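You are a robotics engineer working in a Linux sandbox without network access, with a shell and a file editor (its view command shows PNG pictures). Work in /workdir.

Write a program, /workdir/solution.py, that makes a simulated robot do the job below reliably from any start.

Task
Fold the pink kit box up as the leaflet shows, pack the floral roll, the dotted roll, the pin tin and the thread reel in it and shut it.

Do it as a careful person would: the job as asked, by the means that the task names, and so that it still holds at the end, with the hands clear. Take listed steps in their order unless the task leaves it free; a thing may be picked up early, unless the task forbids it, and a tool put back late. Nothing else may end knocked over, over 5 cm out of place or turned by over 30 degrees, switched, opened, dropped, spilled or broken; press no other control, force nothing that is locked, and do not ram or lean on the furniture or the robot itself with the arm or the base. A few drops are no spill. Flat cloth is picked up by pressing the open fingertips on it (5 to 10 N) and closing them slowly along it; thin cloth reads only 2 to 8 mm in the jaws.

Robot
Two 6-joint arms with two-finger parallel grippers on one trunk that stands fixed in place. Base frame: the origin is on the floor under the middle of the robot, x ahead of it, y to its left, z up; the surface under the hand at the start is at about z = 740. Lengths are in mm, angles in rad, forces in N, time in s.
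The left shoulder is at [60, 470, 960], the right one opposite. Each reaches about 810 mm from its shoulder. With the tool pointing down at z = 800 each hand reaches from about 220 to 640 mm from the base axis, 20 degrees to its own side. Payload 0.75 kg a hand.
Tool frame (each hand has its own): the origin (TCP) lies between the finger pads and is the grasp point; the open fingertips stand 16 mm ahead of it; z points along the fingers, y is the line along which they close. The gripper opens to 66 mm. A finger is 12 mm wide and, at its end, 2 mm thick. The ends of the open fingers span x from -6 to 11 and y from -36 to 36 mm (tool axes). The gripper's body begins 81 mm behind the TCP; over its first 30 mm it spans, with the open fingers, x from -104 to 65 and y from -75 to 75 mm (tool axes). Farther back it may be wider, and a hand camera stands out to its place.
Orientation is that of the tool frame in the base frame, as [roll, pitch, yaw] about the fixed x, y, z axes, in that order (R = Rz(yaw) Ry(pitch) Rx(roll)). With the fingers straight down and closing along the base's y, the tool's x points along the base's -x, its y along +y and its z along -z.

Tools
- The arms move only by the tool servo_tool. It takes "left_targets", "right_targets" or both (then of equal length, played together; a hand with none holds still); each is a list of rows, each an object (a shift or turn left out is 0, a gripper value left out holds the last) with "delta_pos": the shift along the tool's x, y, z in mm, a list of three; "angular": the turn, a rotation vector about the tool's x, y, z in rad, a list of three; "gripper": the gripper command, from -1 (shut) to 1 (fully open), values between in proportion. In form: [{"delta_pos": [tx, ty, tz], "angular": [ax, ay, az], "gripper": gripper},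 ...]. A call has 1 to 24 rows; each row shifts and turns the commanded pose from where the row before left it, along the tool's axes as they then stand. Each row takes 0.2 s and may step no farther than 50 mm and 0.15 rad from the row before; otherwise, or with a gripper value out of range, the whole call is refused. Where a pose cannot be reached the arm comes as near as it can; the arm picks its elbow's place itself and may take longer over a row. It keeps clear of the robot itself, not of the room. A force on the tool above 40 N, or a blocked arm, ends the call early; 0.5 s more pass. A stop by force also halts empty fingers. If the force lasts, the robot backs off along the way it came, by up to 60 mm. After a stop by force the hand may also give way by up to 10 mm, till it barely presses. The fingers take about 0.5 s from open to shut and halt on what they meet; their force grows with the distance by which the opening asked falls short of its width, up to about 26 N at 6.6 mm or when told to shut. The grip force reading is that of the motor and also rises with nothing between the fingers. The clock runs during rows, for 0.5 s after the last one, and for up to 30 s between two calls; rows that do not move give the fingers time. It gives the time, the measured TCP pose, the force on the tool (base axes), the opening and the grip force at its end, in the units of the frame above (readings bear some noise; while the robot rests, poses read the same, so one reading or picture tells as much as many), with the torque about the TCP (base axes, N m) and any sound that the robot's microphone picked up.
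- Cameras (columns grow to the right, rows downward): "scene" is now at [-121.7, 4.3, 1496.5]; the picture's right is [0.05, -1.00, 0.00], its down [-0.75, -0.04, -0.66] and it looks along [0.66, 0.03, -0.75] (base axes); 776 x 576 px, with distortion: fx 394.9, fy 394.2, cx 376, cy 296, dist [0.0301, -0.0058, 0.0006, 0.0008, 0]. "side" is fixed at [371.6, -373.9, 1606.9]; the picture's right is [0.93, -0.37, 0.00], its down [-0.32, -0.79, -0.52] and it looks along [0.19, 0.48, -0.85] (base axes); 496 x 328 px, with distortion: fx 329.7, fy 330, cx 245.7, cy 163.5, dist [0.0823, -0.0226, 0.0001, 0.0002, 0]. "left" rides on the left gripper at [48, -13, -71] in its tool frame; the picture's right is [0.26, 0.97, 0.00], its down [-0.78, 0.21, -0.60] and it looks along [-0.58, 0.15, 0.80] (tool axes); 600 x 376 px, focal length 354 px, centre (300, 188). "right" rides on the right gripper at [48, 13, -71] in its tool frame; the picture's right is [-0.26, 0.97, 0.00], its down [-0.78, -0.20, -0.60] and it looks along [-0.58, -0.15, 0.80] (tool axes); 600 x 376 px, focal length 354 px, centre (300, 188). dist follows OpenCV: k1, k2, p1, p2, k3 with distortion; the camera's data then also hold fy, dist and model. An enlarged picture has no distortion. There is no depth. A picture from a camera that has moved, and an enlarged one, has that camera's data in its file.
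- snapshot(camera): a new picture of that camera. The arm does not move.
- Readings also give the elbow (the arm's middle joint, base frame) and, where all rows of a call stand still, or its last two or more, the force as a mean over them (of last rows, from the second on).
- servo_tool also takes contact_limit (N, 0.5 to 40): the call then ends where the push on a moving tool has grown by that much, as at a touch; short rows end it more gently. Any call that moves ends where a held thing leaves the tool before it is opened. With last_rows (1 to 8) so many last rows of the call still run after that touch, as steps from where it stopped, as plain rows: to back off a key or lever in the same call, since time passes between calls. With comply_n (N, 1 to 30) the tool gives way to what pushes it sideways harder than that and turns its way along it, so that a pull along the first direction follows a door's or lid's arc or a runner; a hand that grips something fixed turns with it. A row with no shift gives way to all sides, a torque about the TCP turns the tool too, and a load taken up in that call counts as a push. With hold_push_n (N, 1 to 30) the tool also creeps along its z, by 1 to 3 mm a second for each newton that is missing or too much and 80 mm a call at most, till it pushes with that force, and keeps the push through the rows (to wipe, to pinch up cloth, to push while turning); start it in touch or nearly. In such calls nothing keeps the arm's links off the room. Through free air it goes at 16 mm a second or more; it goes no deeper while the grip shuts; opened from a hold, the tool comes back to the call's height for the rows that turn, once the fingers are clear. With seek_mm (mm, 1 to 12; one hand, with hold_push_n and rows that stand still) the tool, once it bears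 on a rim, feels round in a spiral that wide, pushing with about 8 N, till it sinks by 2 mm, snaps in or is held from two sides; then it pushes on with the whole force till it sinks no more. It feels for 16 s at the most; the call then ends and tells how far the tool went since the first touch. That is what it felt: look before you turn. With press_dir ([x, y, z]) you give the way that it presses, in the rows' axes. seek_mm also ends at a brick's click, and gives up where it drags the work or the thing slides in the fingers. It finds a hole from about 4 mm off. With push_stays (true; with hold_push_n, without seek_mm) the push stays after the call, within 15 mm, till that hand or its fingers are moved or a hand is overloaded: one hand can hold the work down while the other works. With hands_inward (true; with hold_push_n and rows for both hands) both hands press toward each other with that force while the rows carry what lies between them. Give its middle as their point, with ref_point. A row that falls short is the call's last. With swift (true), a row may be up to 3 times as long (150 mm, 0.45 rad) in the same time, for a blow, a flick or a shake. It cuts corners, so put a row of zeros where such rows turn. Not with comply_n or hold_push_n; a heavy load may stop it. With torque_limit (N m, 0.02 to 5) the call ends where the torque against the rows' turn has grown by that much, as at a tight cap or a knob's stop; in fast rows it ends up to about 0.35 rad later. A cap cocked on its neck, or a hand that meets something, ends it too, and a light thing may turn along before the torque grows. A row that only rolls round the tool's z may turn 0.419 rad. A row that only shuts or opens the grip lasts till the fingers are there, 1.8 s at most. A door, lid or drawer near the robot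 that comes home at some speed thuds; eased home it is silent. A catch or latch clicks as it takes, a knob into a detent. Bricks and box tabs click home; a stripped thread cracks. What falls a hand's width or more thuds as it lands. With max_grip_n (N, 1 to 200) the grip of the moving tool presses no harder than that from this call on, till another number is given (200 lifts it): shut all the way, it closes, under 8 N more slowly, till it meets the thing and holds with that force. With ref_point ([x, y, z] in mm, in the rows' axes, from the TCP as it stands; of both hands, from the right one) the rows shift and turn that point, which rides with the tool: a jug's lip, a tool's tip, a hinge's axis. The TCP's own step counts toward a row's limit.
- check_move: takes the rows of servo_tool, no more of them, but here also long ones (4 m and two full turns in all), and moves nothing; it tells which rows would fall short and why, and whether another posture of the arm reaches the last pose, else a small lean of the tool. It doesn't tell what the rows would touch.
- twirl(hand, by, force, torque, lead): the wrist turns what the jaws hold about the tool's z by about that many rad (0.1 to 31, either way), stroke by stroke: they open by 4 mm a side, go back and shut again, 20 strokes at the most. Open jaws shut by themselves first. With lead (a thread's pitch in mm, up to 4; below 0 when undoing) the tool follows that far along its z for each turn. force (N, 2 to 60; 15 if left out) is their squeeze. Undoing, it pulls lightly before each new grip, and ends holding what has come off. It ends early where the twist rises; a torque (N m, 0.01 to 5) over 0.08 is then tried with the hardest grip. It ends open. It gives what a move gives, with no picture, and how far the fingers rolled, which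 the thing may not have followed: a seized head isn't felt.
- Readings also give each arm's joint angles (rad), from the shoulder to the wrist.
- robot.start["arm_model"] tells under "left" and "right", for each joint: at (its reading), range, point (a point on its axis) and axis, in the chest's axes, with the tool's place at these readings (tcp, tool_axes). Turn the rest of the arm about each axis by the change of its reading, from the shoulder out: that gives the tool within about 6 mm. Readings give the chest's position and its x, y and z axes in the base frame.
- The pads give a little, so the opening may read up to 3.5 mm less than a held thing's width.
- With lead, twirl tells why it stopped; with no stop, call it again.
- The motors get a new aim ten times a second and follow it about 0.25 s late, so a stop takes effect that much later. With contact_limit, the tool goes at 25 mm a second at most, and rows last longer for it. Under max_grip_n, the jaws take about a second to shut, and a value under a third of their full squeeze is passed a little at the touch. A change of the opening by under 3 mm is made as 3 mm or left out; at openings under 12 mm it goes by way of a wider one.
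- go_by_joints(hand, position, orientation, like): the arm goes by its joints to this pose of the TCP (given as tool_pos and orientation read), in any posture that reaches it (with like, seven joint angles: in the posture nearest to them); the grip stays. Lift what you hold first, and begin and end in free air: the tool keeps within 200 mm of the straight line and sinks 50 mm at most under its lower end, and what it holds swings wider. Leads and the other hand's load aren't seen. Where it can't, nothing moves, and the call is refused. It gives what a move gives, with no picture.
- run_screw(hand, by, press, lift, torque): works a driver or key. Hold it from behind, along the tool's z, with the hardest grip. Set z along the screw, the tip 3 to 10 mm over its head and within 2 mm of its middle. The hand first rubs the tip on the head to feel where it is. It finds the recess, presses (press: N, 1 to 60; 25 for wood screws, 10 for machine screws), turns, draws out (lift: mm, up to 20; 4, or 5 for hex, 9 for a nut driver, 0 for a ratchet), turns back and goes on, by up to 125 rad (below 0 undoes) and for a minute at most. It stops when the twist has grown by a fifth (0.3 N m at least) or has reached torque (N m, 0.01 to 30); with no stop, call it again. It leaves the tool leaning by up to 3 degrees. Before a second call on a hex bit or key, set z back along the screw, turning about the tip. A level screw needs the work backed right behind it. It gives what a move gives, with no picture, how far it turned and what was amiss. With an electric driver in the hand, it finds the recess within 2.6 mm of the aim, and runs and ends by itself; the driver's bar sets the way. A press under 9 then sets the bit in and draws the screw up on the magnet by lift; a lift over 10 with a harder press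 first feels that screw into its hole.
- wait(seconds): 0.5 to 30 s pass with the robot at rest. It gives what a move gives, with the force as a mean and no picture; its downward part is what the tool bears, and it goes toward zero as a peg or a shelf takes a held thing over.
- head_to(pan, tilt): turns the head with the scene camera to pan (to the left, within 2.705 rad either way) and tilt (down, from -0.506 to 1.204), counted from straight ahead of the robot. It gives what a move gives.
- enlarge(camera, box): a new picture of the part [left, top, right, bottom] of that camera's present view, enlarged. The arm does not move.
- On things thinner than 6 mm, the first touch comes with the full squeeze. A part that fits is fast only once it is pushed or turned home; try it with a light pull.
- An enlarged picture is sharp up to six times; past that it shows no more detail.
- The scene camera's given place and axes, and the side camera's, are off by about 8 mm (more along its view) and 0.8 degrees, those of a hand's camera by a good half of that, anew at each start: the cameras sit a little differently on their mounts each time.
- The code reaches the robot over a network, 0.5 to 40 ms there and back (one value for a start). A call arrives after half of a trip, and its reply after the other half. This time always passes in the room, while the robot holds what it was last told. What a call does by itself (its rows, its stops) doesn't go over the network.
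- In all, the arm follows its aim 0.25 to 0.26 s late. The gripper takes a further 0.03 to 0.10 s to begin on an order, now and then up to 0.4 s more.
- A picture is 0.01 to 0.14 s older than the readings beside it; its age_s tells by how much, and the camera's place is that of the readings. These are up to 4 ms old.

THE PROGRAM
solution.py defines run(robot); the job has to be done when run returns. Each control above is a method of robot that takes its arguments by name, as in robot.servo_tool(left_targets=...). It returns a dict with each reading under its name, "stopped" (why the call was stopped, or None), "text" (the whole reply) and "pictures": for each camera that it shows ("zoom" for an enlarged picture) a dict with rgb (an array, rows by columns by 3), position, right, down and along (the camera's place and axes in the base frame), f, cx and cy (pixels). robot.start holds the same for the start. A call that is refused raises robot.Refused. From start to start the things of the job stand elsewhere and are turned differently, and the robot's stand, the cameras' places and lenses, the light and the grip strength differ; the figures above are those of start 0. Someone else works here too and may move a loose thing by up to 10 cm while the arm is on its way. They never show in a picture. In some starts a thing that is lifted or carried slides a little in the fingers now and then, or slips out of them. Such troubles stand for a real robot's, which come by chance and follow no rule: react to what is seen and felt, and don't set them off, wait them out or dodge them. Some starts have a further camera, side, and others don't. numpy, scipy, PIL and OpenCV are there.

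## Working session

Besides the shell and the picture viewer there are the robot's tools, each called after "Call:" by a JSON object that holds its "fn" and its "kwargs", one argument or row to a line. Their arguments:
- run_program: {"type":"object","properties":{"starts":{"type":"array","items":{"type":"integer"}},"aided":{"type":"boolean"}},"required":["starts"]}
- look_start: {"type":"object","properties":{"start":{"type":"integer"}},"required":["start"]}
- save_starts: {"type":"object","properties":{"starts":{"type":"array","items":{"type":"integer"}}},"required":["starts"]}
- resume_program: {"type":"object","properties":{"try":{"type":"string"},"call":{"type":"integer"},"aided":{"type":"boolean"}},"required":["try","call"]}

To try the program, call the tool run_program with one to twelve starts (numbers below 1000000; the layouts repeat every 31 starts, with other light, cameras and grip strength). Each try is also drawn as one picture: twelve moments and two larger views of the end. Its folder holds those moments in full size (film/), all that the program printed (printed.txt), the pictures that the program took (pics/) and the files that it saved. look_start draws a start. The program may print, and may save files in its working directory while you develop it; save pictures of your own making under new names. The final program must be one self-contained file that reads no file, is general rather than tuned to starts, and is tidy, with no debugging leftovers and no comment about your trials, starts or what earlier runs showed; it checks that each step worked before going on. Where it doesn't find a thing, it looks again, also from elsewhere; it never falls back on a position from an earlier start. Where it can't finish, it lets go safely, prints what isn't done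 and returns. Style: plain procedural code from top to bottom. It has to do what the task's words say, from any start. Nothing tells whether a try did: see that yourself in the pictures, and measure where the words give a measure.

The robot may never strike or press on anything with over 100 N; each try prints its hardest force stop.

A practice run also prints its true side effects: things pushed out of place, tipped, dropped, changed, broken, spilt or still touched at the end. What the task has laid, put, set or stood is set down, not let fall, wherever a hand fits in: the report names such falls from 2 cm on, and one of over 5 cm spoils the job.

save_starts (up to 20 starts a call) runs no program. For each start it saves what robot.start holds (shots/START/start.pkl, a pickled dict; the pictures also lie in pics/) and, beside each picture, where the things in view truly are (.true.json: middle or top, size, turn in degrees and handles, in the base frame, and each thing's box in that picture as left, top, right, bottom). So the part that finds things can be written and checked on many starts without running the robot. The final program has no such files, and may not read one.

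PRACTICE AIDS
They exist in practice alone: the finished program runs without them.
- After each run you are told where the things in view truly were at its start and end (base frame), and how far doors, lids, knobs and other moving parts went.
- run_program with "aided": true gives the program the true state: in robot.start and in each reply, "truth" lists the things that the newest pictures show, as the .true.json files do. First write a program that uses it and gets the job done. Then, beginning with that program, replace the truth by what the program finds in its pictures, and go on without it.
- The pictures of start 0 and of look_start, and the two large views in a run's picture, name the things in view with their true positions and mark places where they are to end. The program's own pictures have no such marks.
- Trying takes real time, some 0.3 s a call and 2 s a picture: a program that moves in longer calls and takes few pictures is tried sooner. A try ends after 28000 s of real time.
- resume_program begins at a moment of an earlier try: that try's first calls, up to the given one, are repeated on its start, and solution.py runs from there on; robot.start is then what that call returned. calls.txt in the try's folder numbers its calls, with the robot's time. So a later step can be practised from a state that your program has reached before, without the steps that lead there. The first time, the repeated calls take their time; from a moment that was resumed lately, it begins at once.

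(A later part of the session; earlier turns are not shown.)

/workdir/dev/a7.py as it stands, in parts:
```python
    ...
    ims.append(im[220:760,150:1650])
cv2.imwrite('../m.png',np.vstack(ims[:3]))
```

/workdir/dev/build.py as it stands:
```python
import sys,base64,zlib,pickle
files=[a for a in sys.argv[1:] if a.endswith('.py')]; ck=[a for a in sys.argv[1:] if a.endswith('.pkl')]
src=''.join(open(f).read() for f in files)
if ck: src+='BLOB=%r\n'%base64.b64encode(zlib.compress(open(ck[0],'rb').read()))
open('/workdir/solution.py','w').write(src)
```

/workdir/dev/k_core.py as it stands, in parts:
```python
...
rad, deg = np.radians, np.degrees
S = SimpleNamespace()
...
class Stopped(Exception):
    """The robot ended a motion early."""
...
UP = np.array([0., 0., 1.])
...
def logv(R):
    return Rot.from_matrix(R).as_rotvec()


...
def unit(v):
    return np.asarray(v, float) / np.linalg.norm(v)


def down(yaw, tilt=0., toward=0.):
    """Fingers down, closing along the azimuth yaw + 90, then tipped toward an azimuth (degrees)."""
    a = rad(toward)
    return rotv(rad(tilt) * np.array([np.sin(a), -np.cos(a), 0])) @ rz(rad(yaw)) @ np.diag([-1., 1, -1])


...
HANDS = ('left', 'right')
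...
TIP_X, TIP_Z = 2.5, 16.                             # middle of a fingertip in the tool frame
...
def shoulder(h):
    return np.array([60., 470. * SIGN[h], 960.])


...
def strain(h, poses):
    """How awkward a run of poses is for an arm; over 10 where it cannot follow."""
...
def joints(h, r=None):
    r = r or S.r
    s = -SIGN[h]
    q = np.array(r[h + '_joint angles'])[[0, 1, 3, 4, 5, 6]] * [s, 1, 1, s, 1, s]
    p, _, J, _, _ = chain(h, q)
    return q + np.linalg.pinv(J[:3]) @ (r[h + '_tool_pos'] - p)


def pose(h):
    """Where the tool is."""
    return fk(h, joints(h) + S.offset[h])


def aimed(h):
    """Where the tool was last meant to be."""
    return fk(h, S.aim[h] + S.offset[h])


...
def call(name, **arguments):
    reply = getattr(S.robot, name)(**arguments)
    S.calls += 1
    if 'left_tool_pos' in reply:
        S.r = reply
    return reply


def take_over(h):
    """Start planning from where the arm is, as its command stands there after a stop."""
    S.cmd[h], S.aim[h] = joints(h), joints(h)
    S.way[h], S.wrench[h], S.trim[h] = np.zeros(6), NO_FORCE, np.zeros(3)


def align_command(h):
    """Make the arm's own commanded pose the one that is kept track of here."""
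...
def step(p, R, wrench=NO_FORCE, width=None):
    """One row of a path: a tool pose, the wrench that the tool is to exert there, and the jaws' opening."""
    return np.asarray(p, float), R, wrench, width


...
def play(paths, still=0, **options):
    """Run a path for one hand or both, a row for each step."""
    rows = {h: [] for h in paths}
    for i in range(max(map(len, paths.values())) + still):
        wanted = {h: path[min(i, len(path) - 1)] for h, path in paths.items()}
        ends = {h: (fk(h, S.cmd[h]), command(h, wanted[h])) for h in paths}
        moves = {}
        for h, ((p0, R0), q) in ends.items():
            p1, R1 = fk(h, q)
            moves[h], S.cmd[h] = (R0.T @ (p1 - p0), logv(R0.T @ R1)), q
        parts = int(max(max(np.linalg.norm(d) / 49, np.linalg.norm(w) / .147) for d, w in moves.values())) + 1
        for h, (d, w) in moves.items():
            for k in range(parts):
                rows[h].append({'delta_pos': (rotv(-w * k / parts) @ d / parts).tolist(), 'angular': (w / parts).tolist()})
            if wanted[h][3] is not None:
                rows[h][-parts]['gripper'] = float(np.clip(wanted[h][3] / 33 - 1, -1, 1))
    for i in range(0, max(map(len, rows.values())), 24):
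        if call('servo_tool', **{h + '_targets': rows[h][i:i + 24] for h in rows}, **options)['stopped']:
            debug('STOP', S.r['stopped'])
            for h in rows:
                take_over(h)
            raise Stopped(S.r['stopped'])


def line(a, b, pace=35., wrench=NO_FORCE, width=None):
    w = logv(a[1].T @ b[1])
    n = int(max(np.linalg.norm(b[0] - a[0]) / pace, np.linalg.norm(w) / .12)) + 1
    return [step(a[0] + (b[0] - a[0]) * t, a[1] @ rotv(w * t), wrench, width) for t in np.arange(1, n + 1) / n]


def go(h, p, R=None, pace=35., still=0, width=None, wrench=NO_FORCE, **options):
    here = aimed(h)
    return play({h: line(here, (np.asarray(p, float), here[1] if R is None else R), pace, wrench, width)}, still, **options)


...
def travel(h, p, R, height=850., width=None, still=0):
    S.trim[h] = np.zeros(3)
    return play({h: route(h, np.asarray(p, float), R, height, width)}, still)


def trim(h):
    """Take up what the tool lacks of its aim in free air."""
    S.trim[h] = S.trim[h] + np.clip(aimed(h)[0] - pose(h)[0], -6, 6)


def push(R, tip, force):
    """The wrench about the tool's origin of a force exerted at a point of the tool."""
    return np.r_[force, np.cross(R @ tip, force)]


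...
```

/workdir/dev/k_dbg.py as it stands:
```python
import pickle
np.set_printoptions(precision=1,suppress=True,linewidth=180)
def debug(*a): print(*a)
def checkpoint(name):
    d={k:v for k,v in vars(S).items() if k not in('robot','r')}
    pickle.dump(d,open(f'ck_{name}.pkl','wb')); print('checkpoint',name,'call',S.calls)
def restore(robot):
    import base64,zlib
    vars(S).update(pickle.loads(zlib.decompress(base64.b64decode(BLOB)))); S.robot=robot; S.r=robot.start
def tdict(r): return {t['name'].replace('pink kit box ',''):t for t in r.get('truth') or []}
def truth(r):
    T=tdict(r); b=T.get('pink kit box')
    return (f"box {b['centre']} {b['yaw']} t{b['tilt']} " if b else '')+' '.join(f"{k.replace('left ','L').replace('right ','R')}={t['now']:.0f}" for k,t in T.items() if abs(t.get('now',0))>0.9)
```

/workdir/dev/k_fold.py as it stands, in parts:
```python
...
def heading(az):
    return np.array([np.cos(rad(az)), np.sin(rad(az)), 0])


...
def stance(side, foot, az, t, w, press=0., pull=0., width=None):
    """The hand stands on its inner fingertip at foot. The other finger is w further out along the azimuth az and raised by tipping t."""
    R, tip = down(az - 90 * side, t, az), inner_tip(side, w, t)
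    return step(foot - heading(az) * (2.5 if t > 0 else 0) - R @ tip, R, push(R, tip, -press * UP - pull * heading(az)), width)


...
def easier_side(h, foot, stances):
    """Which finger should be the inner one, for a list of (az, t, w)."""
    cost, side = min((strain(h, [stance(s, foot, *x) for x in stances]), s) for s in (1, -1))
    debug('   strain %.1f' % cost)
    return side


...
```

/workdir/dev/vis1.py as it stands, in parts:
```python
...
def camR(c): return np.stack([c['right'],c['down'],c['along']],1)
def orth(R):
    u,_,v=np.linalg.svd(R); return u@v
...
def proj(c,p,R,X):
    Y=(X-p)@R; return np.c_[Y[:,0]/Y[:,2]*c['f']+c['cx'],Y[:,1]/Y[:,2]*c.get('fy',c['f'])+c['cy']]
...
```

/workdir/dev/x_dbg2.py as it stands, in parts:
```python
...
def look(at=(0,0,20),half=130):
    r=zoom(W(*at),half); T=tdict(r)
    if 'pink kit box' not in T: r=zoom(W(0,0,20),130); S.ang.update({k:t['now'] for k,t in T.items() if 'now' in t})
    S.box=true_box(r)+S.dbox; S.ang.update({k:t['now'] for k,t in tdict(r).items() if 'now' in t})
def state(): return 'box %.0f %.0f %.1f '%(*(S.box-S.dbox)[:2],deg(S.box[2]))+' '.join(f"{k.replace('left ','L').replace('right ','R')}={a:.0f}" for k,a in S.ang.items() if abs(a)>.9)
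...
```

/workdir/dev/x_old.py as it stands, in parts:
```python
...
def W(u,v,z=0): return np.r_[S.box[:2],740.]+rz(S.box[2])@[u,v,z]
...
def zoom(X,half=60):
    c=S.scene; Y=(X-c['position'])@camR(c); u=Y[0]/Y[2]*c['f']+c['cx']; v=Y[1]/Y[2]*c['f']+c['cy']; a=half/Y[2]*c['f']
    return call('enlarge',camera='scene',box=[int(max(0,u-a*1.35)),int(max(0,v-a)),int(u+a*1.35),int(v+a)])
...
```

```bash
cd /workdir/dev
grep -n "enlarge" ../runs/027_start23/calls.txt | tr '\n' ';' | cut -c1-1500; grep -c . ../runs/027_start23/calls.txt; grep -n -- "->\|\*stroke" ../runs/027_start23/printed.txt | head -32 | cut -c1-60
```

```text
43:43 76.0 s enlarge;50:50 89.9 s enlarge;54:54 97.3 s enlarge;58:58 105.4 s enlarge;62:62 114.0 s enlarge;66:66 122.6 s enlarge;70:70 131.1 s enlarge;73:73 136.6 s enlarge;79:79 146.4 s enlarge;83:83 154.6 s enlarge;89:89 162.5 s enlarge;95:95 171.3 s enlarge;99:99 179.7 s enlarge;103:103 188.5 s enlarge;107:107 198.4 s enlarge;111:111 207.9 s enlarge;115:115 217.4 s enlarge;118:118 223.0 s enlarge;124:124 233.1 s enlarge;126:126 236.5 s enlarge;132:132 246.8 s enlarge;134:134 250.1 s enlarge;140:140 260.8 s enlarge;142:142 264.4 s enlarge;149:149 275.2 s enlarge;151:151 278.0 s enlarge;158:158 289.1 s enlarge;160:160 291.9 s enlarge;167:167 303.2 s enlarge;169:169 305.9 s enlarge;175:175 316.0 s enlarge;179:179 324.0 s enlarge;183:183 332.2 s enlarge;187:187 341.0 s enlarge;191:191 349.8 s enlarge;195:195 358.7 s enlarge;198:198 364.2 s enlarge;204:204 374.4 s enlarge;206:206 377.3 s enlarge;212:212 387.6 s enlarge;214:214 390.5 s enlarge;
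214
6:   *stroke a=36 w=51.8 | t28.1 w49.4 g12 l12 z25 I(2.8 -0.
8:   *stroke a=54 w=47.5 | t27.7 w42.8 g10 l9 z23 I(3.9 -0.6
10:   *stroke a=67 w=38.8 | t27.9 w40.1 g14 l4 z26 I(1.8 -0.
12:   *stroke a=68 w=38.3 | t27.6 w39.5 g15 l4 z24 I(0.8 -0.
14:   *stroke a=69 w=37.8 | t27.5 w39.1 g15 l3 z23 I(0.8 -0.
16:   *stroke a=70 w=37.1 | t27.6 w38.8 g14 l5 z26 I(0.7 -0.
17:  -> box 418 206 -6.4 Lside=23
21:   *stroke a=58 w=46.0 | t28.0 w40.9 g6 l3 z22 I(6.5 -0.5
23:   *stroke a=74 w=38.0 | t28.1 w36.7 g15 l8 z25 I(4.7 -0.
25:  -> box 418 206 -6.5 Lside=25
29:   *stroke a=60 w=45.2 | t28.1 w41.0 g8 l7 z26 I(4.6 -0.7
31:   *stroke a=72 w=39.1 | t27.9 w35.0 g10 l5 z24 I(5.6 -0.
33:   *stroke a=86 w=31.0 | t27.5 w34.8 g15 l8 z26 I(0.5 -0.
35:   *stroke a=86 w=31.0 | t27.6 w35.0 g15 l6 z26 I(0.1 -0.
37:   *stroke a=88 w=30.0 | t27.5 w35.0 g13 l6 z28 I(-0.4 -0
39:   *stroke a=88 w=29.6 | t27.5 w33.1 g12 l4 z27 I(-0.4 -0
40:  -> box 418 205 -7.5 Lside=34
44:   *stroke a=68 w=41.2 | t27.2 w31.7 g0 l3 z21 I(2.2 -0.5
45:  -> box 416 205 -7.7 Lside=39
49:   *stroke a=74 w=38.0 | t27.7 w28.3 g0 l4 z23 I(3.5 -0.4
50:  -> box 416 205 -8.0 Lside=42
54:   *stroke a=78 w=36.3 | t27.3 w27.6 g0 l4 z21 I(2.9 -0.7
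55:  -> box 414 205 -8.2 Lside=45
60:   *stroke a=38 w=53.6 | t27.1 w47.3 g0 l9 z12 I(-2.3 -0.
61:  -> box 405 207 -8.2 Lside=44
66:   *stroke a=38 w=53.6 | t26.9 w45.8 g0 l9 z12 I(-2.7 -0.
67:  -> box 393 210 -8.3 Lside=44 Rside=2
72:   *stroke a=39 w=53.1 | t26.7 w46.2 g0 l7 z12 I(-4.7 -0.
73:  -> box 379 212 -7.8 Lside=44 Rside=6
77:   *stroke a=42 w=53.7 | t27.3 w48.5 g5 l4 z27 I(-2.6 -0.
79:   *stroke a=58 w=45.5 | t27.4 w40.1 g7 l3 z23 I(-0.0 -0.
81:   *stroke a=78 w=35.9 | t27.6 w39.3 g14 l2 z25 I(-1.7 0.
```

```bash
cd /workdir/dev; cat > e22.py <<'E'
def run(robot):
    restore(robot); S.ang={}
    for h in HANDS: align_command(h)
    look(); print(state())
    h='right'; p=W(0,-135,3); az=deg(np.arctan2(*(p-shoulder(h))[1::-1])); R=down(az,30,az); tip=np.array([TIP_X,0,TIP_Z]); p=p+2.5*UP
    travel(h,p-R@tip+6*UP,R,height=900,width=0); trim(h); play({h:[step(p-R@tip,R,push(R,tip,-F*UP)) for F in (0,8,15,20)]},1); print(S.r['right_force'])
    h='left'; az=deg(S.box[2])+180; out=heading(az); H=W(-101.5,10,1.5)
    def P(a,r=32,off=4,F=0):
        t=np.interp(a,[80,120],[-30,0]); R=down(az-90,t,az); n=out*np.sin(rad(a))-UP*np.cos(rad(a)); off=np.interp(a,[120,180],[off,off-2.5])
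        return step(H+r*(out*np.cos(rad(a))+UP*np.sin(rad(a)))+off*n-R@tip,R,push(R,tip,-F*n))
    for top,hold in ((105,0),(120,0),(120,15),(120,0),(135,0),(150,0),(165,0),(178,0),(180,10)):
        a=S.ang['left side']; a0=min(a-12,80)
        s=P(a0,44,10); travel(h,s[0]+0*UP,s[1],height=830,width=0); trim(h)
        play({h:[P(x,np.interp(x,[a0,90],[44,34]),F=4 if top<180 or x<179 else 12) for x in np.linspace(a0,top,14)]},2)
        if hold: call('wait',seconds=hold)
        f=np.array(S.r['left_force']); look(); held=S.ang['left side']
        play({h:[P(x,34) for x in np.linspace(top,top*.45,10)]}); go(h,aimed(h)[0]+out*15+50*UP)
        look(); a1=S.ang['left side']; call('wait',seconds=5); look()
        print(top,hold,'held',held,'rest',a1,'later',S.ang['left side'],'F',f@out,f[2],state()); H=W(-101.5,10,1.5)
E
python3 build.py k_core.py k_dbg.py vis1.py x_old.py k_fold.py x_dbg2.py e22.py ck23.pkl
```

```text
(no output)
```

Call:
{"fn": "resume_program", "kwargs": {
  "try": "runs/027_start23",
  "call": 142,
  "aided": true
}}

```text
start 23: the program ran to its end; ended at 428 s after 80 calls; force stops 1, the hardest at 40 N; side effects: kit box inner is still touched; picture: runs/028_start23/film.png
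truly, at the start (base frame, mm): pink kit box middle [433.0, 218.0, 741.0], turned -5.0 degrees; floral roll middle [382.0, -68.0, 754.0], turned -16.0 degrees; pink kit box inside top [433.0, 220.0, 743.0], turned -5.0 degrees; dotted roll middle [484.0, -190.0, 754.0], turned 75.0 degrees; pin tin middle [279.0, -169.0, 750.0], turned -100.0 degrees; thread reel middle [299.0, -107.0, 757.0], turned 174.0 degrees; pink kit box left front ear middle [301.0, 127.0, 741.0], turned to -0.0 degrees (shut 90.0, open 0.0); pink kit box inner wall middle [421.0, 68.0, 741.0], turned to 0.0 degrees (shut 90.0, open 0.0); pink kit box left side middle [309.0, 228.0, 741.0], turned to 0.0 degrees (shut 90.0, open 0.0); pink kit box wall top middle [423.0, 94.0, 741.0], turned to -0.0 degrees (shut 90.0, open 0.0); pink kit box front wall middle [425.0, 119.0, 741.0], turned to -0.0 degrees (shut 90.0, open 0.0); pink kit box left back ear middle [317.0, 327.0, 741.0], turned to 0.0 degrees (shut 90.0, open 0.0); pink kit box right front ear middle [548.0, 107.0, 741.0], turned to -0.0 degrees (shut 90.0, open 0.0); pink kit box back wall middle [440.0, 317.0, 741.0], turned to -0.0 degrees (shut 90.0, open 0.0)
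truly, at the end (base frame, mm): pink kit box middle [414.0, 205.0, 742.0], turned -8.0 degrees; floral roll middle [382.0, -68.0, 754.0], turned -16.0 degrees; pink kit box inside top [414.0, 207.0, 743.0], turned -8.0 degrees; dotted roll middle [484.0, -190.0, 754.0], turned 75.0 degrees; pin tin middle [279.0, -169.0, 750.0], turned -100.0 degrees; thread reel middle [299.0, -107.0, 757.0], turned 174.0 degrees; pink kit box inner wall middle [394.0, 56.0, 741.0], turned to 0.3 degrees (shut 90.0, open 0.0); pink kit box wall top middle [397.0, 81.0, 741.0], turned to -0.1 degrees (shut 90.0, open 0.0); pink kit box front wall middle [401.0, 107.0, 742.0], turned to -0.1 degrees (shut 90.0, open 0.0); pink kit box left front ear middle [284.0, 120.0, 757.0], turned to 0.0 degrees (shut 90.0, open 0.0); pink kit box right front ear middle [523.0, 87.0, 742.0], turned to 0.0 degrees (shut 90.0, open 0.0); pink kit box left side middle [298.0, 221.0, 757.0], turned to 44.5 degrees (shut 90.0, open 0.0); pink kit box right side middle [537.0, 188.0, 742.0], turned to 0.0 degrees (shut 90.0, open 0.0); pink kit box left back ear middle [311.0, 319.0, 757.0], turned to 0.0 degrees (shut 90.0, open 0.0); pink kit box back wall middle [428.0, 303.0, 742.0], turned to 0.0 degrees (shut 90.0, open 0.0); pink kit box right back ear middle [550.0, 286.0, 742.0], turned to 0.1 degrees (shut 90.0, open 0.0)
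truly, parts that move: pink kit box left front ear turns from 90 (shut) to 0 (open) degrees: -0 at the start, -0 to 0.1 on the way, 0 at the end; pink kit box inner wall turns from 90 (shut) to 0 (open) degrees: 0 at the start, 0 to 0.3 on the way, 0.3 at the end; pink kit box left side turns from 90 (shut) to 0 (open) degrees: 0 at the start, 0 to 87.4 on the way, 44.5 at the end; pink kit box wall top turns from 90 (shut) to 0 (open) degrees: -0 at the start, -0.1 to -0 on the way, -0.1 at the end; pink kit box front wall turns from 90 (shut) to 0 (open) degrees: -0 at the start, -0.1 to 0.1 on the way, -0.1 at the end; pink kit box left back ear turns from 90 (shut) to 0 (open) degrees: 0 at the start, 0 to 0 on the way, 0 at the end; pink kit box right front ear turns from 90 (shut) to 0 (open) degrees: -0 at the start, -0 to -0 on the way, 0 at the end; pink kit box back wall turns from 90 (shut) to 0 (open) degrees: -0 at the start, -0 to 0.1 on the way, 0 at the end
box 414 205 -8.2 Lside=45
[3.4, 5.5, 23.2]
105 0 held 44.6 rest 44.6 later 44.6 F 3.525546345761174 1.3 box 414 205 -8.3 Lside=45
120 0 held 44.6 rest 44.6 later 44.6 F 1.3295907743511024 -2.6 box 414 205 -8.3 Lside=45
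120 15 held 44.6 rest 44.6 later 44.6 F 1.3855188842834782 -3.4 box 414 205 -8.3 Lside=45
120 0 held 44.5 rest 44.5 later 44.5 F 0.8333073451126917 -4.0 box 414 205 -8.3 Lside=44
135 0 held 44.5 rest 44.5 later 44.5 F 0.27111573322888166 -3.2 box 414 205 -8.3 Lside=44
150 0 held 44.5 rest 44.5 later 44.5 F 2.8743691719987106 0.0 box 414 205 -8.3 Lside=44
165 0 held 44.5 rest 44.5 later 44.5 F 2.7754035374070334 0.2 box 414 205 -8.3 Lside=44
178 0 held 44.5 rest 44.5 later 44.5 F 0.33847917215430656 0.6 box 414 205 -8.3 Lside=44
180 10 held 44.5 rest 44.5 later 44.5 F -0.4245542214729089 1.4 box 414 205 -8.3 Lside=44
```

View /workdir/runs/028_start23/film.png

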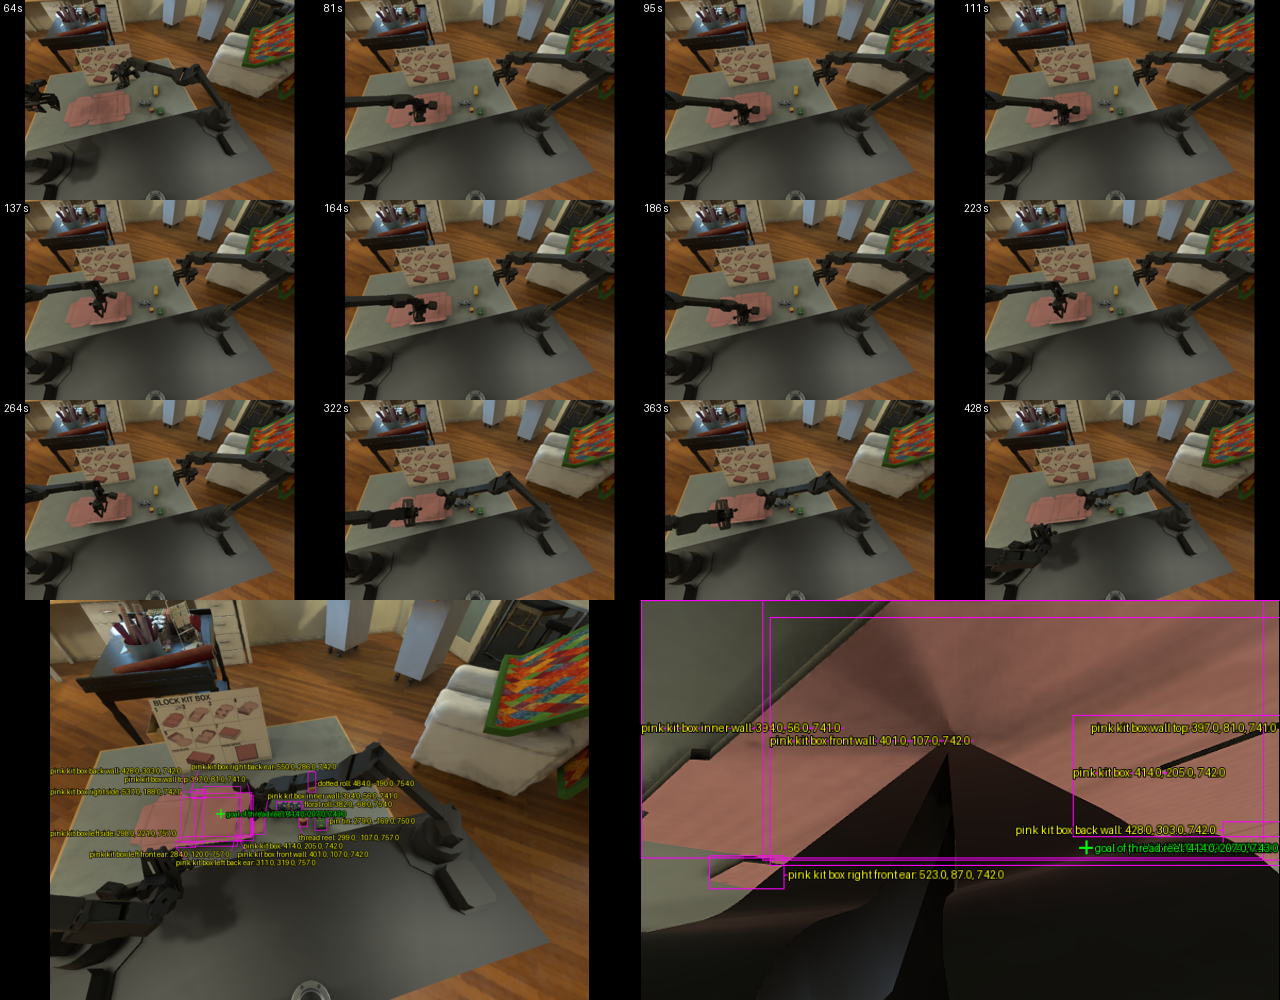

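```bash
cd /workdir/dev; python3 - <<'E'
s=open('k_core.py').read()
s=s.replace('''            raise Stopped(S.r['stopped'])
''','''            raise Stopped(S.r['stopped'])
    for h in rows:
        (p, R), (p1, R1) = pose(h), aimed(h)
        if np.linalg.norm(p1 - p) > 40 or np.linalg.norm(logv(R.T @ R1)) > .25:
            debug('ASTRAY', h, p, p1, S.aim[h], joints(h), S.r['text'][:300])
            take_over(h)
            raise Stopped('the arm did not follow')
''')
open('k_core.py','w').write(s)
s=open('e22.py').read()
s=s.replace("    def P(a,r=32","    sd=easier_side(h,H,[(az,-30,0),(az,0,0)]); print(sd,[strain(h,[stance(s,H,az,t,0)]) for s in (1,-1) for t in (-30,0)])\n    def P(a,r=32").replace("down(az-90,t,az)","down(az-90*sd,t,az)")
s=s.replace("look(); a1=S.ang['left side']; call('wait',seconds=5); look()","look(); a1=S.ang['left side']\n        if hold: call('wait',seconds=10); look()")
open('e22.py','w').write(s)
E
python3 build.py k_core.py k_dbg.py vis1.py x_old.py k_fold.py x_dbg2.py e22.py ck23.pkl
```

```text
(no output)
```

Call:
{"fn": "resume_program", "kwargs": {
  "try": "runs/027_start23",
  "call": 142,
  "aided": true
}}

```text
start 23: the program crashed; ended at 284 s after 12 calls; force stops 0; side effects: kit box inner is still touched; picture: runs/029_start23/film.png
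truly, at the start (base frame, mm): pink kit box middle [433.0, 218.0, 741.0], turned -5.0 degrees; floral roll middle [382.0, -68.0, 754.0], turned -16.0 degrees; pink kit box inside top [433.0, 220.0, 743.0], turned -5.0 degrees; dotted roll middle [484.0, -190.0, 754.0], turned 75.0 degrees; pin tin middle [279.0, -169.0, 750.0], turned -100.0 degrees; thread reel middle [299.0, -107.0, 757.0], turned 174.0 degrees; pink kit box left front ear middle [301.0, 127.0, 741.0], turned to -0.0 degrees (shut 90.0, open 0.0); pink kit box inner wall middle [421.0, 68.0, 741.0], turned to 0.0 degrees (shut 90.0, open 0.0); pink kit box left side middle [309.0, 228.0, 741.0], turned to 0.0 degrees (shut 90.0, open 0.0); pink kit box wall top middle [423.0, 94.0, 741.0], turned to -0.0 degrees (shut 90.0, open 0.0); pink kit box front wall middle [425.0, 119.0, 741.0], turned to -0.0 degrees (shut 90.0, open 0.0); pink kit box left back ear middle [317.0, 327.0, 741.0], turned to 0.0 degrees (shut 90.0, open 0.0); pink kit box right front ear middle [548.0, 107.0, 741.0], turned to -0.0 degrees (shut 90.0, open 0.0); pink kit box back wall middle [440.0, 317.0, 741.0], turned to -0.0 degrees (shut 90.0, open 0.0)
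truly, at the end (base frame, mm): pink kit box middle [414.0, 205.0, 742.0], turned -8.0 degrees; floral roll middle [382.0, -68.0, 754.0], turned -16.0 degrees; pink kit box inside top [414.0, 207.0, 743.0], turned -8.0 degrees; dotted roll middle [484.0, -190.0, 754.0], turned 75.0 degrees; pin tin middle [279.0, -169.0, 750.0], turned -100.0 degrees; thread reel middle [299.0, -107.0, 757.0], turned 174.0 degrees; pink kit box inner wall middle [394.0, 56.0, 741.0], turned to 0.1 degrees (shut 90.0, open 0.0); pink kit box wall top middle [397.0, 81.0, 741.0], turned to -0.0 degrees (shut 90.0, open 0.0); pink kit box front wall middle [401.0, 107.0, 742.0], turned to -0.1 degrees (shut 90.0, open 0.0); pink kit box left side middle [298.0, 221.0, 757.0], turned to 44.6 degrees (shut 90.0, open 0.0); pink kit box left back ear middle [311.0, 319.0, 757.0], turned to 0.0 degrees (shut 90.0, open 0.0); pink kit box left front ear middle [284.0, 120.0, 757.0], turned to 0.1 degrees (shut 90.0, open 0.0); pink kit box right front ear middle [523.0, 87.0, 742.0], turned to 0.0 degrees (shut 90.0, open 0.0); pink kit box right side middle [537.0, 188.0, 742.0], turned to 0.0 degrees (shut 90.0, open 0.0); pink kit box back wall middle [428.0, 303.0, 742.0], turned to 0.0 degrees (shut 90.0, open 0.0); pink kit box left lid wing middle [328.0, 415.0, 742.0], turned to 0.0 degrees (shut 90.0, open 0.0)
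truly, parts that move: pink kit box left front ear turns from 90 (shut) to 0 (open) degrees: -0 at the start, -0 to 0.1 on the way, 0.1 at the end; pink kit box inner wall turns from 90 (shut) to 0 (open) degrees: 0 at the start, 0 to 0.1 on the way, 0.1 at the end; pink kit box left side turns from 90 (shut) to 0 (open) degrees: 0 at the start, 0 to 44.6 on the way, 44.6 at the end; pink kit box wall top turns from 90 (shut) to 0 (open) degrees: -0 at the start, -0 to -0 on the way, -0 at the end; pink kit box front wall turns from 90 (shut) to 0 (open) degrees: -0 at the start, -0.1 to 0.1 on the way, -0.1 at the end; pink kit box left back ear turns from 90 (shut) to 0 (open) degrees: 0 at the start, 0 to 0 on the way, 0 at the end; pink kit box right front ear turns from 90 (shut) to 0 (open) degrees: -0 at the start, -0 to -0 on the way, 0 at the end; pink kit box back wall turns from 90 (shut) to 0 (open) degrees: -0 at the start, -0 to -0 on the way, 0 at the end
box 414 205 -8.2 Lside=45
[1.6, 2.4, 22.4]
   strain 1.0
-1 [np.float64(2.2739740271703126), np.float64(2.163285463139462), np.float64(0.8432968614326319), np.float64(0.9666746673087756)]
105 0 held 44.6 rest 44.6 later 44.6 F 3.9629911525071577 0.4 box 414 205 -8.3 Lside=45
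ASTRAY left [271.5 233.6 811.5] [271.5 234.6 770.6] [-1.1  0.3  2.5  1.5  0.5 -0.9] [-1.1  0.2  2.5  1.2  0.5 -0.5] clock: 283.8
left_tool_pos: [276.6, 240.4, 812.7]
left_orientation: [2.602, 0.014, 1.527]
left_force: [1.4, -1.1, 2.4]
left_ft_torque: [0.06, 0.02, 0.0]
left_opening: 0.0
left_gripper_force: 0.1
left_joint angles: [1.098, 0.157, 0.0, 2.482, -1.18, 0.497, 0.548]
left_elbow: [108.0, 375.9, 1247.0]
rig
Traceback (most recent call last):
  File "solution.py", line 582, in run
    s=P(a0,44,10); travel(h,s[0]+0*UP,s[1],height=830,width=0); trim(h)
                   ~~~~~~^^^^^^^^^^^^^^^^^^^^^^^^^^^^^^^^^^^^^
  File "solution.py", line 251, in travel
    return play({h: route(h, np.asarray(p, float), R, height, width)}, still)
  File "solution.py", line 221, in play
    raise Stopped('the arm did not follow')
<run_path>.Stopped: the arm did not follow
```

```bash
cd /workdir/dev
python3 - <<'E'
s=open('e22.py').read()
s=s.replace("[-30,0]); R","[-12,0]); R").replace("a0=min(a-12,80)","a0=min(a-15,80)").replace("s=P(a0,44,10)","s=P(a0,44,14)").replace("P(x,np.interp(x,[a0,90],[44,34])","P(x,np.interp(x,[a0,90],[46,36])")
open('e22.py','w').write(s)
E
python3 build.py k_core.py k_dbg.py vis1.py x_old.py k_fold.py x_dbg2.py e22.py ck23.pkl
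```

```text
(no output)
```

Call:
{"fn": "resume_program", "kwargs": {
  "try": "runs/027_start23",
  "call": 142,
  "aided": true
}}

```text
start 23: the program crashed; ended at 356 s after 46 calls; force stops 1, the hardest at 42 N; side effects: kit box inner is still touched; kit box left side is still touched; picture: runs/030_start23/film.png
truly, at the start (base frame, mm): pink kit box middle [433.0, 218.0, 741.0], turned -5.0 degrees; floral roll middle [382.0, -68.0, 754.0], turned -16.0 degrees; pink kit box inside top [433.0, 220.0, 743.0], turned -5.0 degrees; dotted roll middle [484.0, -190.0, 754.0], turned 75.0 degrees; pin tin middle [279.0, -169.0, 750.0], turned -100.0 degrees; thread reel middle [299.0, -107.0, 757.0], turned 174.0 degrees; pink kit box left front ear middle [301.0, 127.0, 741.0], turned to -0.0 degrees (shut 90.0, open 0.0); pink kit box inner wall middle [421.0, 68.0, 741.0], turned to 0.0 degrees (shut 90.0, open 0.0); pink kit box left side middle [309.0, 228.0, 741.0], turned to 0.0 degrees (shut 90.0, open 0.0); pink kit box wall top middle [423.0, 94.0, 741.0], turned to -0.0 degrees (shut 90.0, open 0.0); pink kit box front wall middle [425.0, 119.0, 741.0], turned to -0.0 degrees (shut 90.0, open 0.0); pink kit box left back ear middle [317.0, 327.0, 741.0], turned to 0.0 degrees (shut 90.0, open 0.0); pink kit box right front ear middle [548.0, 107.0, 741.0], turned to -0.0 degrees (shut 90.0, open 0.0); pink kit box back wall middle [440.0, 317.0, 741.0], turned to -0.0 degrees (shut 90.0, open 0.0)
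truly, at the end (base frame, mm): pink kit box middle [416.0, 205.0, 741.0], turned -8.0 degrees; floral roll middle [382.0, -68.0, 754.0], turned -16.0 degrees; pink kit box inside top [416.0, 207.0, 743.0], turned -8.0 degrees; dotted roll middle [484.0, -190.0, 754.0], turned 75.0 degrees; pin tin middle [279.0, -169.0, 750.0], turned -100.0 degrees; thread reel middle [299.0, -107.0, 757.0], turned 174.0 degrees; pink kit box inner wall middle [395.0, 56.0, 741.0], turned to 0.2 degrees (shut 90.0, open 0.0); pink kit box wall top middle [398.0, 81.0, 742.0], turned to -0.2 degrees (shut 90.0, open 0.0); pink kit box left side middle [333.0, 217.0, 756.0], turned to 141.5 degrees (shut 90.0, open 0.0); pink kit box front wall middle [402.0, 107.0, 742.0], turned to 0.0 degrees (shut 90.0, open 0.0); pink kit box left front ear middle [316.0, 117.0, 759.0], turned to -10.2 degrees (shut 90.0, open 0.0); pink kit box left back ear middle [343.0, 315.0, 759.0], turned to -10.3 degrees (shut 90.0, open 0.0); pink kit box back wall middle [430.0, 304.0, 741.0], turned to 0.0 degrees (shut 90.0, open 0.0); pink kit box right front ear middle [524.0, 87.0, 742.0], turned to 0.0 degrees (shut 90.0, open 0.0); pink kit box right side middle [539.0, 188.0, 742.0], turned to 0.0 degrees (shut 90.0, open 0.0); pink kit box left lid wing middle [330.0, 415.0, 742.0], turned to 0.0 degrees (shut 90.0, open 0.0)
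truly, parts that move: pink kit box left front ear turns from 90 (shut) to 0 (open) degrees: -0 at the start, -10.2 to 0.1 on the way, -10.2 at the end; pink kit box inner wall turns from 90 (shut) to 0 (open) degrees: 0 at the start, 0 to 0.3 on the way, 0.2 at the end; pink kit box left side turns from 90 (shut) to 0 (open) degrees: 0 at the start, 0 to 141.8 on the way, 141.5 at the end; pink kit box wall top turns from 90 (shut) to 0 (open) degrees: -0 at the start, -0.3 to -0 on the way, -0.2 at the end; pink kit box front wall turns from 90 (shut) to 0 (open) degrees: -0 at the start, -0 to 0.1 on the way, 0 at the end; pink kit box left back ear turns from 90 (shut) to 0 (open) degrees: 0 at the start, -10.3 to 0 on the way, -10.3 at the end; pink kit box right front ear turns from 90 (shut) to 0 (open) degrees: -0 at the start, -0 to -0 on the way, 0 at the end; pink kit box back wall turns from 90 (shut) to 0 (open) degrees: -0 at the start, -0.1 to -0 on the way, 0 at the end
box 414 205 -8.2 Lside=45
[-2.5, -4.1, 25.3]
   strain 1.0
-1 [np.float64(2.2739740271703126), np.float64(2.163285463139462), np.float64(0.8432968614326319), np.float64(0.9666746673087756)]
105 0 held 104.4 rest 53.0 later 53.0 F 7.469825887875155 -0.2 box 414 206 -8.1 Lside=53
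120 0 held 117.4 rest 60.5 later 60.5 F 7.65632182806546 1.2 box 414 206 -8.1 Lside=60
120 15 held 121.4 rest 71.5 later 71.5 F 6.267892431221931 0.9 box 415 206 -8.3 Lside=72
120 0 held 120.8 rest 71.5 later 71.5 F 7.002234141742945 1.1 box 415 206 -8.3 Lside=72
135 0 held 134.5 rest 75.3 later 75.3 F 6.9621071296436945 3.6 box 415 206 -8.3 Lside=75
150 0 held 141.8 rest 79.5 later 79.5 F 8.719162638027758 18.8 box 415 206 -8.1 Lside=80
STOP stopped in row 15 (left hand): the force on the tool passed its limit at 42 N (the readings are from after the stop); the commanded pose is now the measured one
Traceback (most recent call last):
  File "solution.py", line 583, in run
    play({h:[P(x,np.interp(x,[a0,90],[46,36]),F=4 if top<180 or x<179 else 12) for x in np.linspace(a0,top,14)]},2)
    ~~~~^^^^^^^^^^^^^^^^^^^^^^^^^^^^^^^^^^^^^^^^^^^^^^^^^^^^^^^^^^^^^^^^^^^^^^^^^^^^^^^^^^^^^^^^^^^^^^^^^^^^^^^^^^^
  File "solution.py", line 215, in play
    raise Stopped(S.r['stopped'])
<run_path>.Stopped: stopped in row 15 (left hand): the force on the tool passed its limit at 42 N (the readings are from after the stop); the commanded pose is now the measured one
```

```bash
cd /workdir/dev
cat > e23.py <<'E'
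def run(robot):
    restore(robot); h='left'; log=[]
    c=S.scene; 
    p=np.array([430,120,900.]); v=unit(p-c['position'])
    z=unit(np.cross(v,[1,0,0])); z=z*np.sign(-z[1]); e1=unit(np.cross(z,v)); e2=np.cross(z,e1)
    for a in (0,90,-90,180):
        y=e1*np.cos(rad(a))+e2*np.sin(rad(a)); R=np.c_[np.cross(y,z),y,z]; P=p+60*z+40*UP
        if strain(h,[(P,R)])>10: print(a,'no'); continue
        for w in ((66,0) if a in(0,180) else (0,)):
            travel(h,P,R,height=950,width=w,still=4); r=zoom(P-100*z,125); log.append((a,w,pose(h),{k:v for k,v in r['pictures']['zoom'].items()}))
    pickle.dump(log,open('hand.pkl','wb'))
E
python3 build.py k_core.py k_dbg.py vis1.py x_old.py k_fold.py x_dbg2.py e23.py ck23.pkl
```

```text
(no output)
```

Call:
{"fn": "resume_program", "kwargs": {
  "try": "runs/019_start23",
  "call": 39
}}

```text
start 23: the program ran to its end; ended at 92 s after 10 calls; force stops 0; side effects: none; picture: runs/031_start23/film.png
truly, at the start (base frame, mm): pink kit box middle [433.0, 218.0, 741.0], turned -5.0 degrees; floral roll middle [382.0, -68.0, 754.0], turned -16.0 degrees; pink kit box inside top [433.0, 220.0, 743.0], turned -5.0 degrees; dotted roll middle [484.0, -190.0, 754.0], turned 75.0 degrees; pin tin middle [279.0, -169.0, 750.0], turned -100.0 degrees; thread reel middle [299.0, -107.0, 757.0], turned 174.0 degrees; pink kit box left front ear middle [301.0, 127.0, 741.0], turned to -0.0 degrees (shut 90.0, open 0.0); pink kit box inner wall middle [421.0, 68.0, 741.0], turned to 0.0 degrees (shut 90.0, open 0.0); pink kit box left side middle [309.0, 228.0, 741.0], turned to 0.0 degrees (shut 90.0, open 0.0); pink kit box wall top middle [423.0, 94.0, 741.0], turned to -0.0 degrees (shut 90.0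, open 0.0); pink kit box front wall middle [425.0, 119.0, 741.0], turned to -0.0 degrees (shut 90.0, open 0.0); pink kit box left back ear middle [317.0, 327.0, 741.0], turned to 0.0 degrees (shut 90.0, open 0.0); pink kit box right front ear middle [548.0, 107.0, 741.0], turned to -0.0 degrees (shut 90.0, open 0.0); pink kit box back wall middle [440.0, 317.0, 741.0], turned to -0.0 degrees (shut 90.0, open 0.0)
truly, at the end (base frame, mm): pink kit box middle [433.0, 218.0, 741.0], turned -5.0 degrees; floral roll middle [382.0, -68.0, 754.0], turned -16.0 degrees; pink kit box inside top [433.0, 220.0, 743.0], turned -5.0 degrees; dotted roll middle [484.0, -190.0, 754.0], turned 75.0 degrees; pin tin middle [279.0, -169.0, 750.0], turned -100.0 degrees; thread reel middle [299.0, -107.0, 757.0], turned 174.0 degrees; pink kit box inner wall middle [421.0, 68.0, 741.0], turned to 0.0 degrees (shut 90.0, open 0.0); pink kit box wall top middle [423.0, 94.0, 741.0], turned to -0.0 degrees (shut 90.0, open 0.0); pink kit box front wall middle [425.0, 119.0, 741.0], turned to -0.0 degrees (shut 90.0, open 0.0); pink kit box right front ear middle [548.0, 107.0, 741.0], turned to -0.0 degrees (shut 90.0, open 0.0); pink kit box left front ear middle [301.0, 127.0, 741.0], turned to -0.0 degrees (shut 90.0, open 0.0); pink kit box right side middle [556.0, 209.0, 741.0], turned to 0.0 degrees (shut 90.0, open 0.0); pink kit box left side middle [309.0, 228.0, 741.0], turned to 0.0 degrees (shut 90.0, open 0.0); pink kit box back wall middle [440.0, 317.0, 741.0], turned to -0.0 degrees (shut 90.0, open 0.0); pink kit box right back ear middle [564.0, 307.0, 741.0], turned to 0.0 degrees (shut 90.0, open 0.0); pink kit box left back ear middle [317.0, 327.0, 741.0],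 turned to 0.0 degrees (shut 90.0, open 0.0)
truly, parts that move: pink kit box left front ear turns from 90 (shut) to 0 (open) degrees: -0 at the start, -0 to -0 on the way, -0 at the end; pink kit box inner wall turns from 90 (shut) to 0 (open) degrees: 0 at the start, 0 to 0 on the way, 0 at the end; pink kit box left side turns from 90 (shut) to 0 (open) degrees: 0 at the start, 0 to 0 on the way, 0 at the end; pink kit box wall top turns from 90 (shut) to 0 (open) degrees: -0 at the start, -0 to -0 on the way, -0 at the end; pink kit box front wall turns from 90 (shut) to 0 (open) degrees: -0 at the start, -0 to -0 on the way, -0 at the end; pink kit box left back ear turns from 90 (shut) to 0 (open) degrees: 0 at the start, 0 to 0 on the way, 0 at the end; pink kit box right front ear turns from 90 (shut) to 0 (open) degrees: -0 at the start, -0 to -0 on the way, -0 at the end; pink kit box back wall turns from 90 (shut) to 0 (open) degrees: -0 at the start, -0 to -0 on the way, -0 at the end
0 no
```

```bash
cd /workdir/dev; cat > a12.py <<'E'
exec(open('k_core.py').read()); exec(open('k_dbg.py').read()); exec(open('vis1.py').read())
import glob
log=pickle.load(open(sorted(glob.glob('../runs/*/hand.pkl'))[-1],'rb')); out=[]
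for a,w,(p,R),c in log:
    # rectify onto the tool's mid plane: z horizontal, y or x vertical, 3 px/mm
    k=1 if a in(0,180) else 0
    Z,T=np.meshgrid(np.arange(-230,40,1/3),np.arange(-115,115,1/3)); X=p+Z[...,None]*R[:,2]+T[...,None]*R[:,k]
    u=proj(c,np.array(c['position']),orth(camR(c)),X.reshape(-1,3)).reshape(*Z.shape,2).astype('f4')
    im=cv2.remap(c['rgb'][...,::-1],u[...,0],u[...,1],cv2.INTER_LINEAR); im=(255*(im/255.)**.55).astype('uint8')
    for z in range(-220,40,20):
        for t in range(-100,101,20): cv2.circle(im,((z+230)*3,(t+115)*3),2,(0,255,0) if z and t else (0,0,255),-1)
    cv2.putText(im,f'a{a} w{w} vertical={"xy"[k]} (down +)',(5,20),0,.7,(0,255,255),2); out.append(im)
while len(out)%2: out.append(0*out[0])
cv2.imwrite('../m.png',np.vstack([np.hstack(out[i:i+2]) for i in range(0,min(4,len(out)),2)]))
E
python3 a12.py
```

```text
(no output)
```

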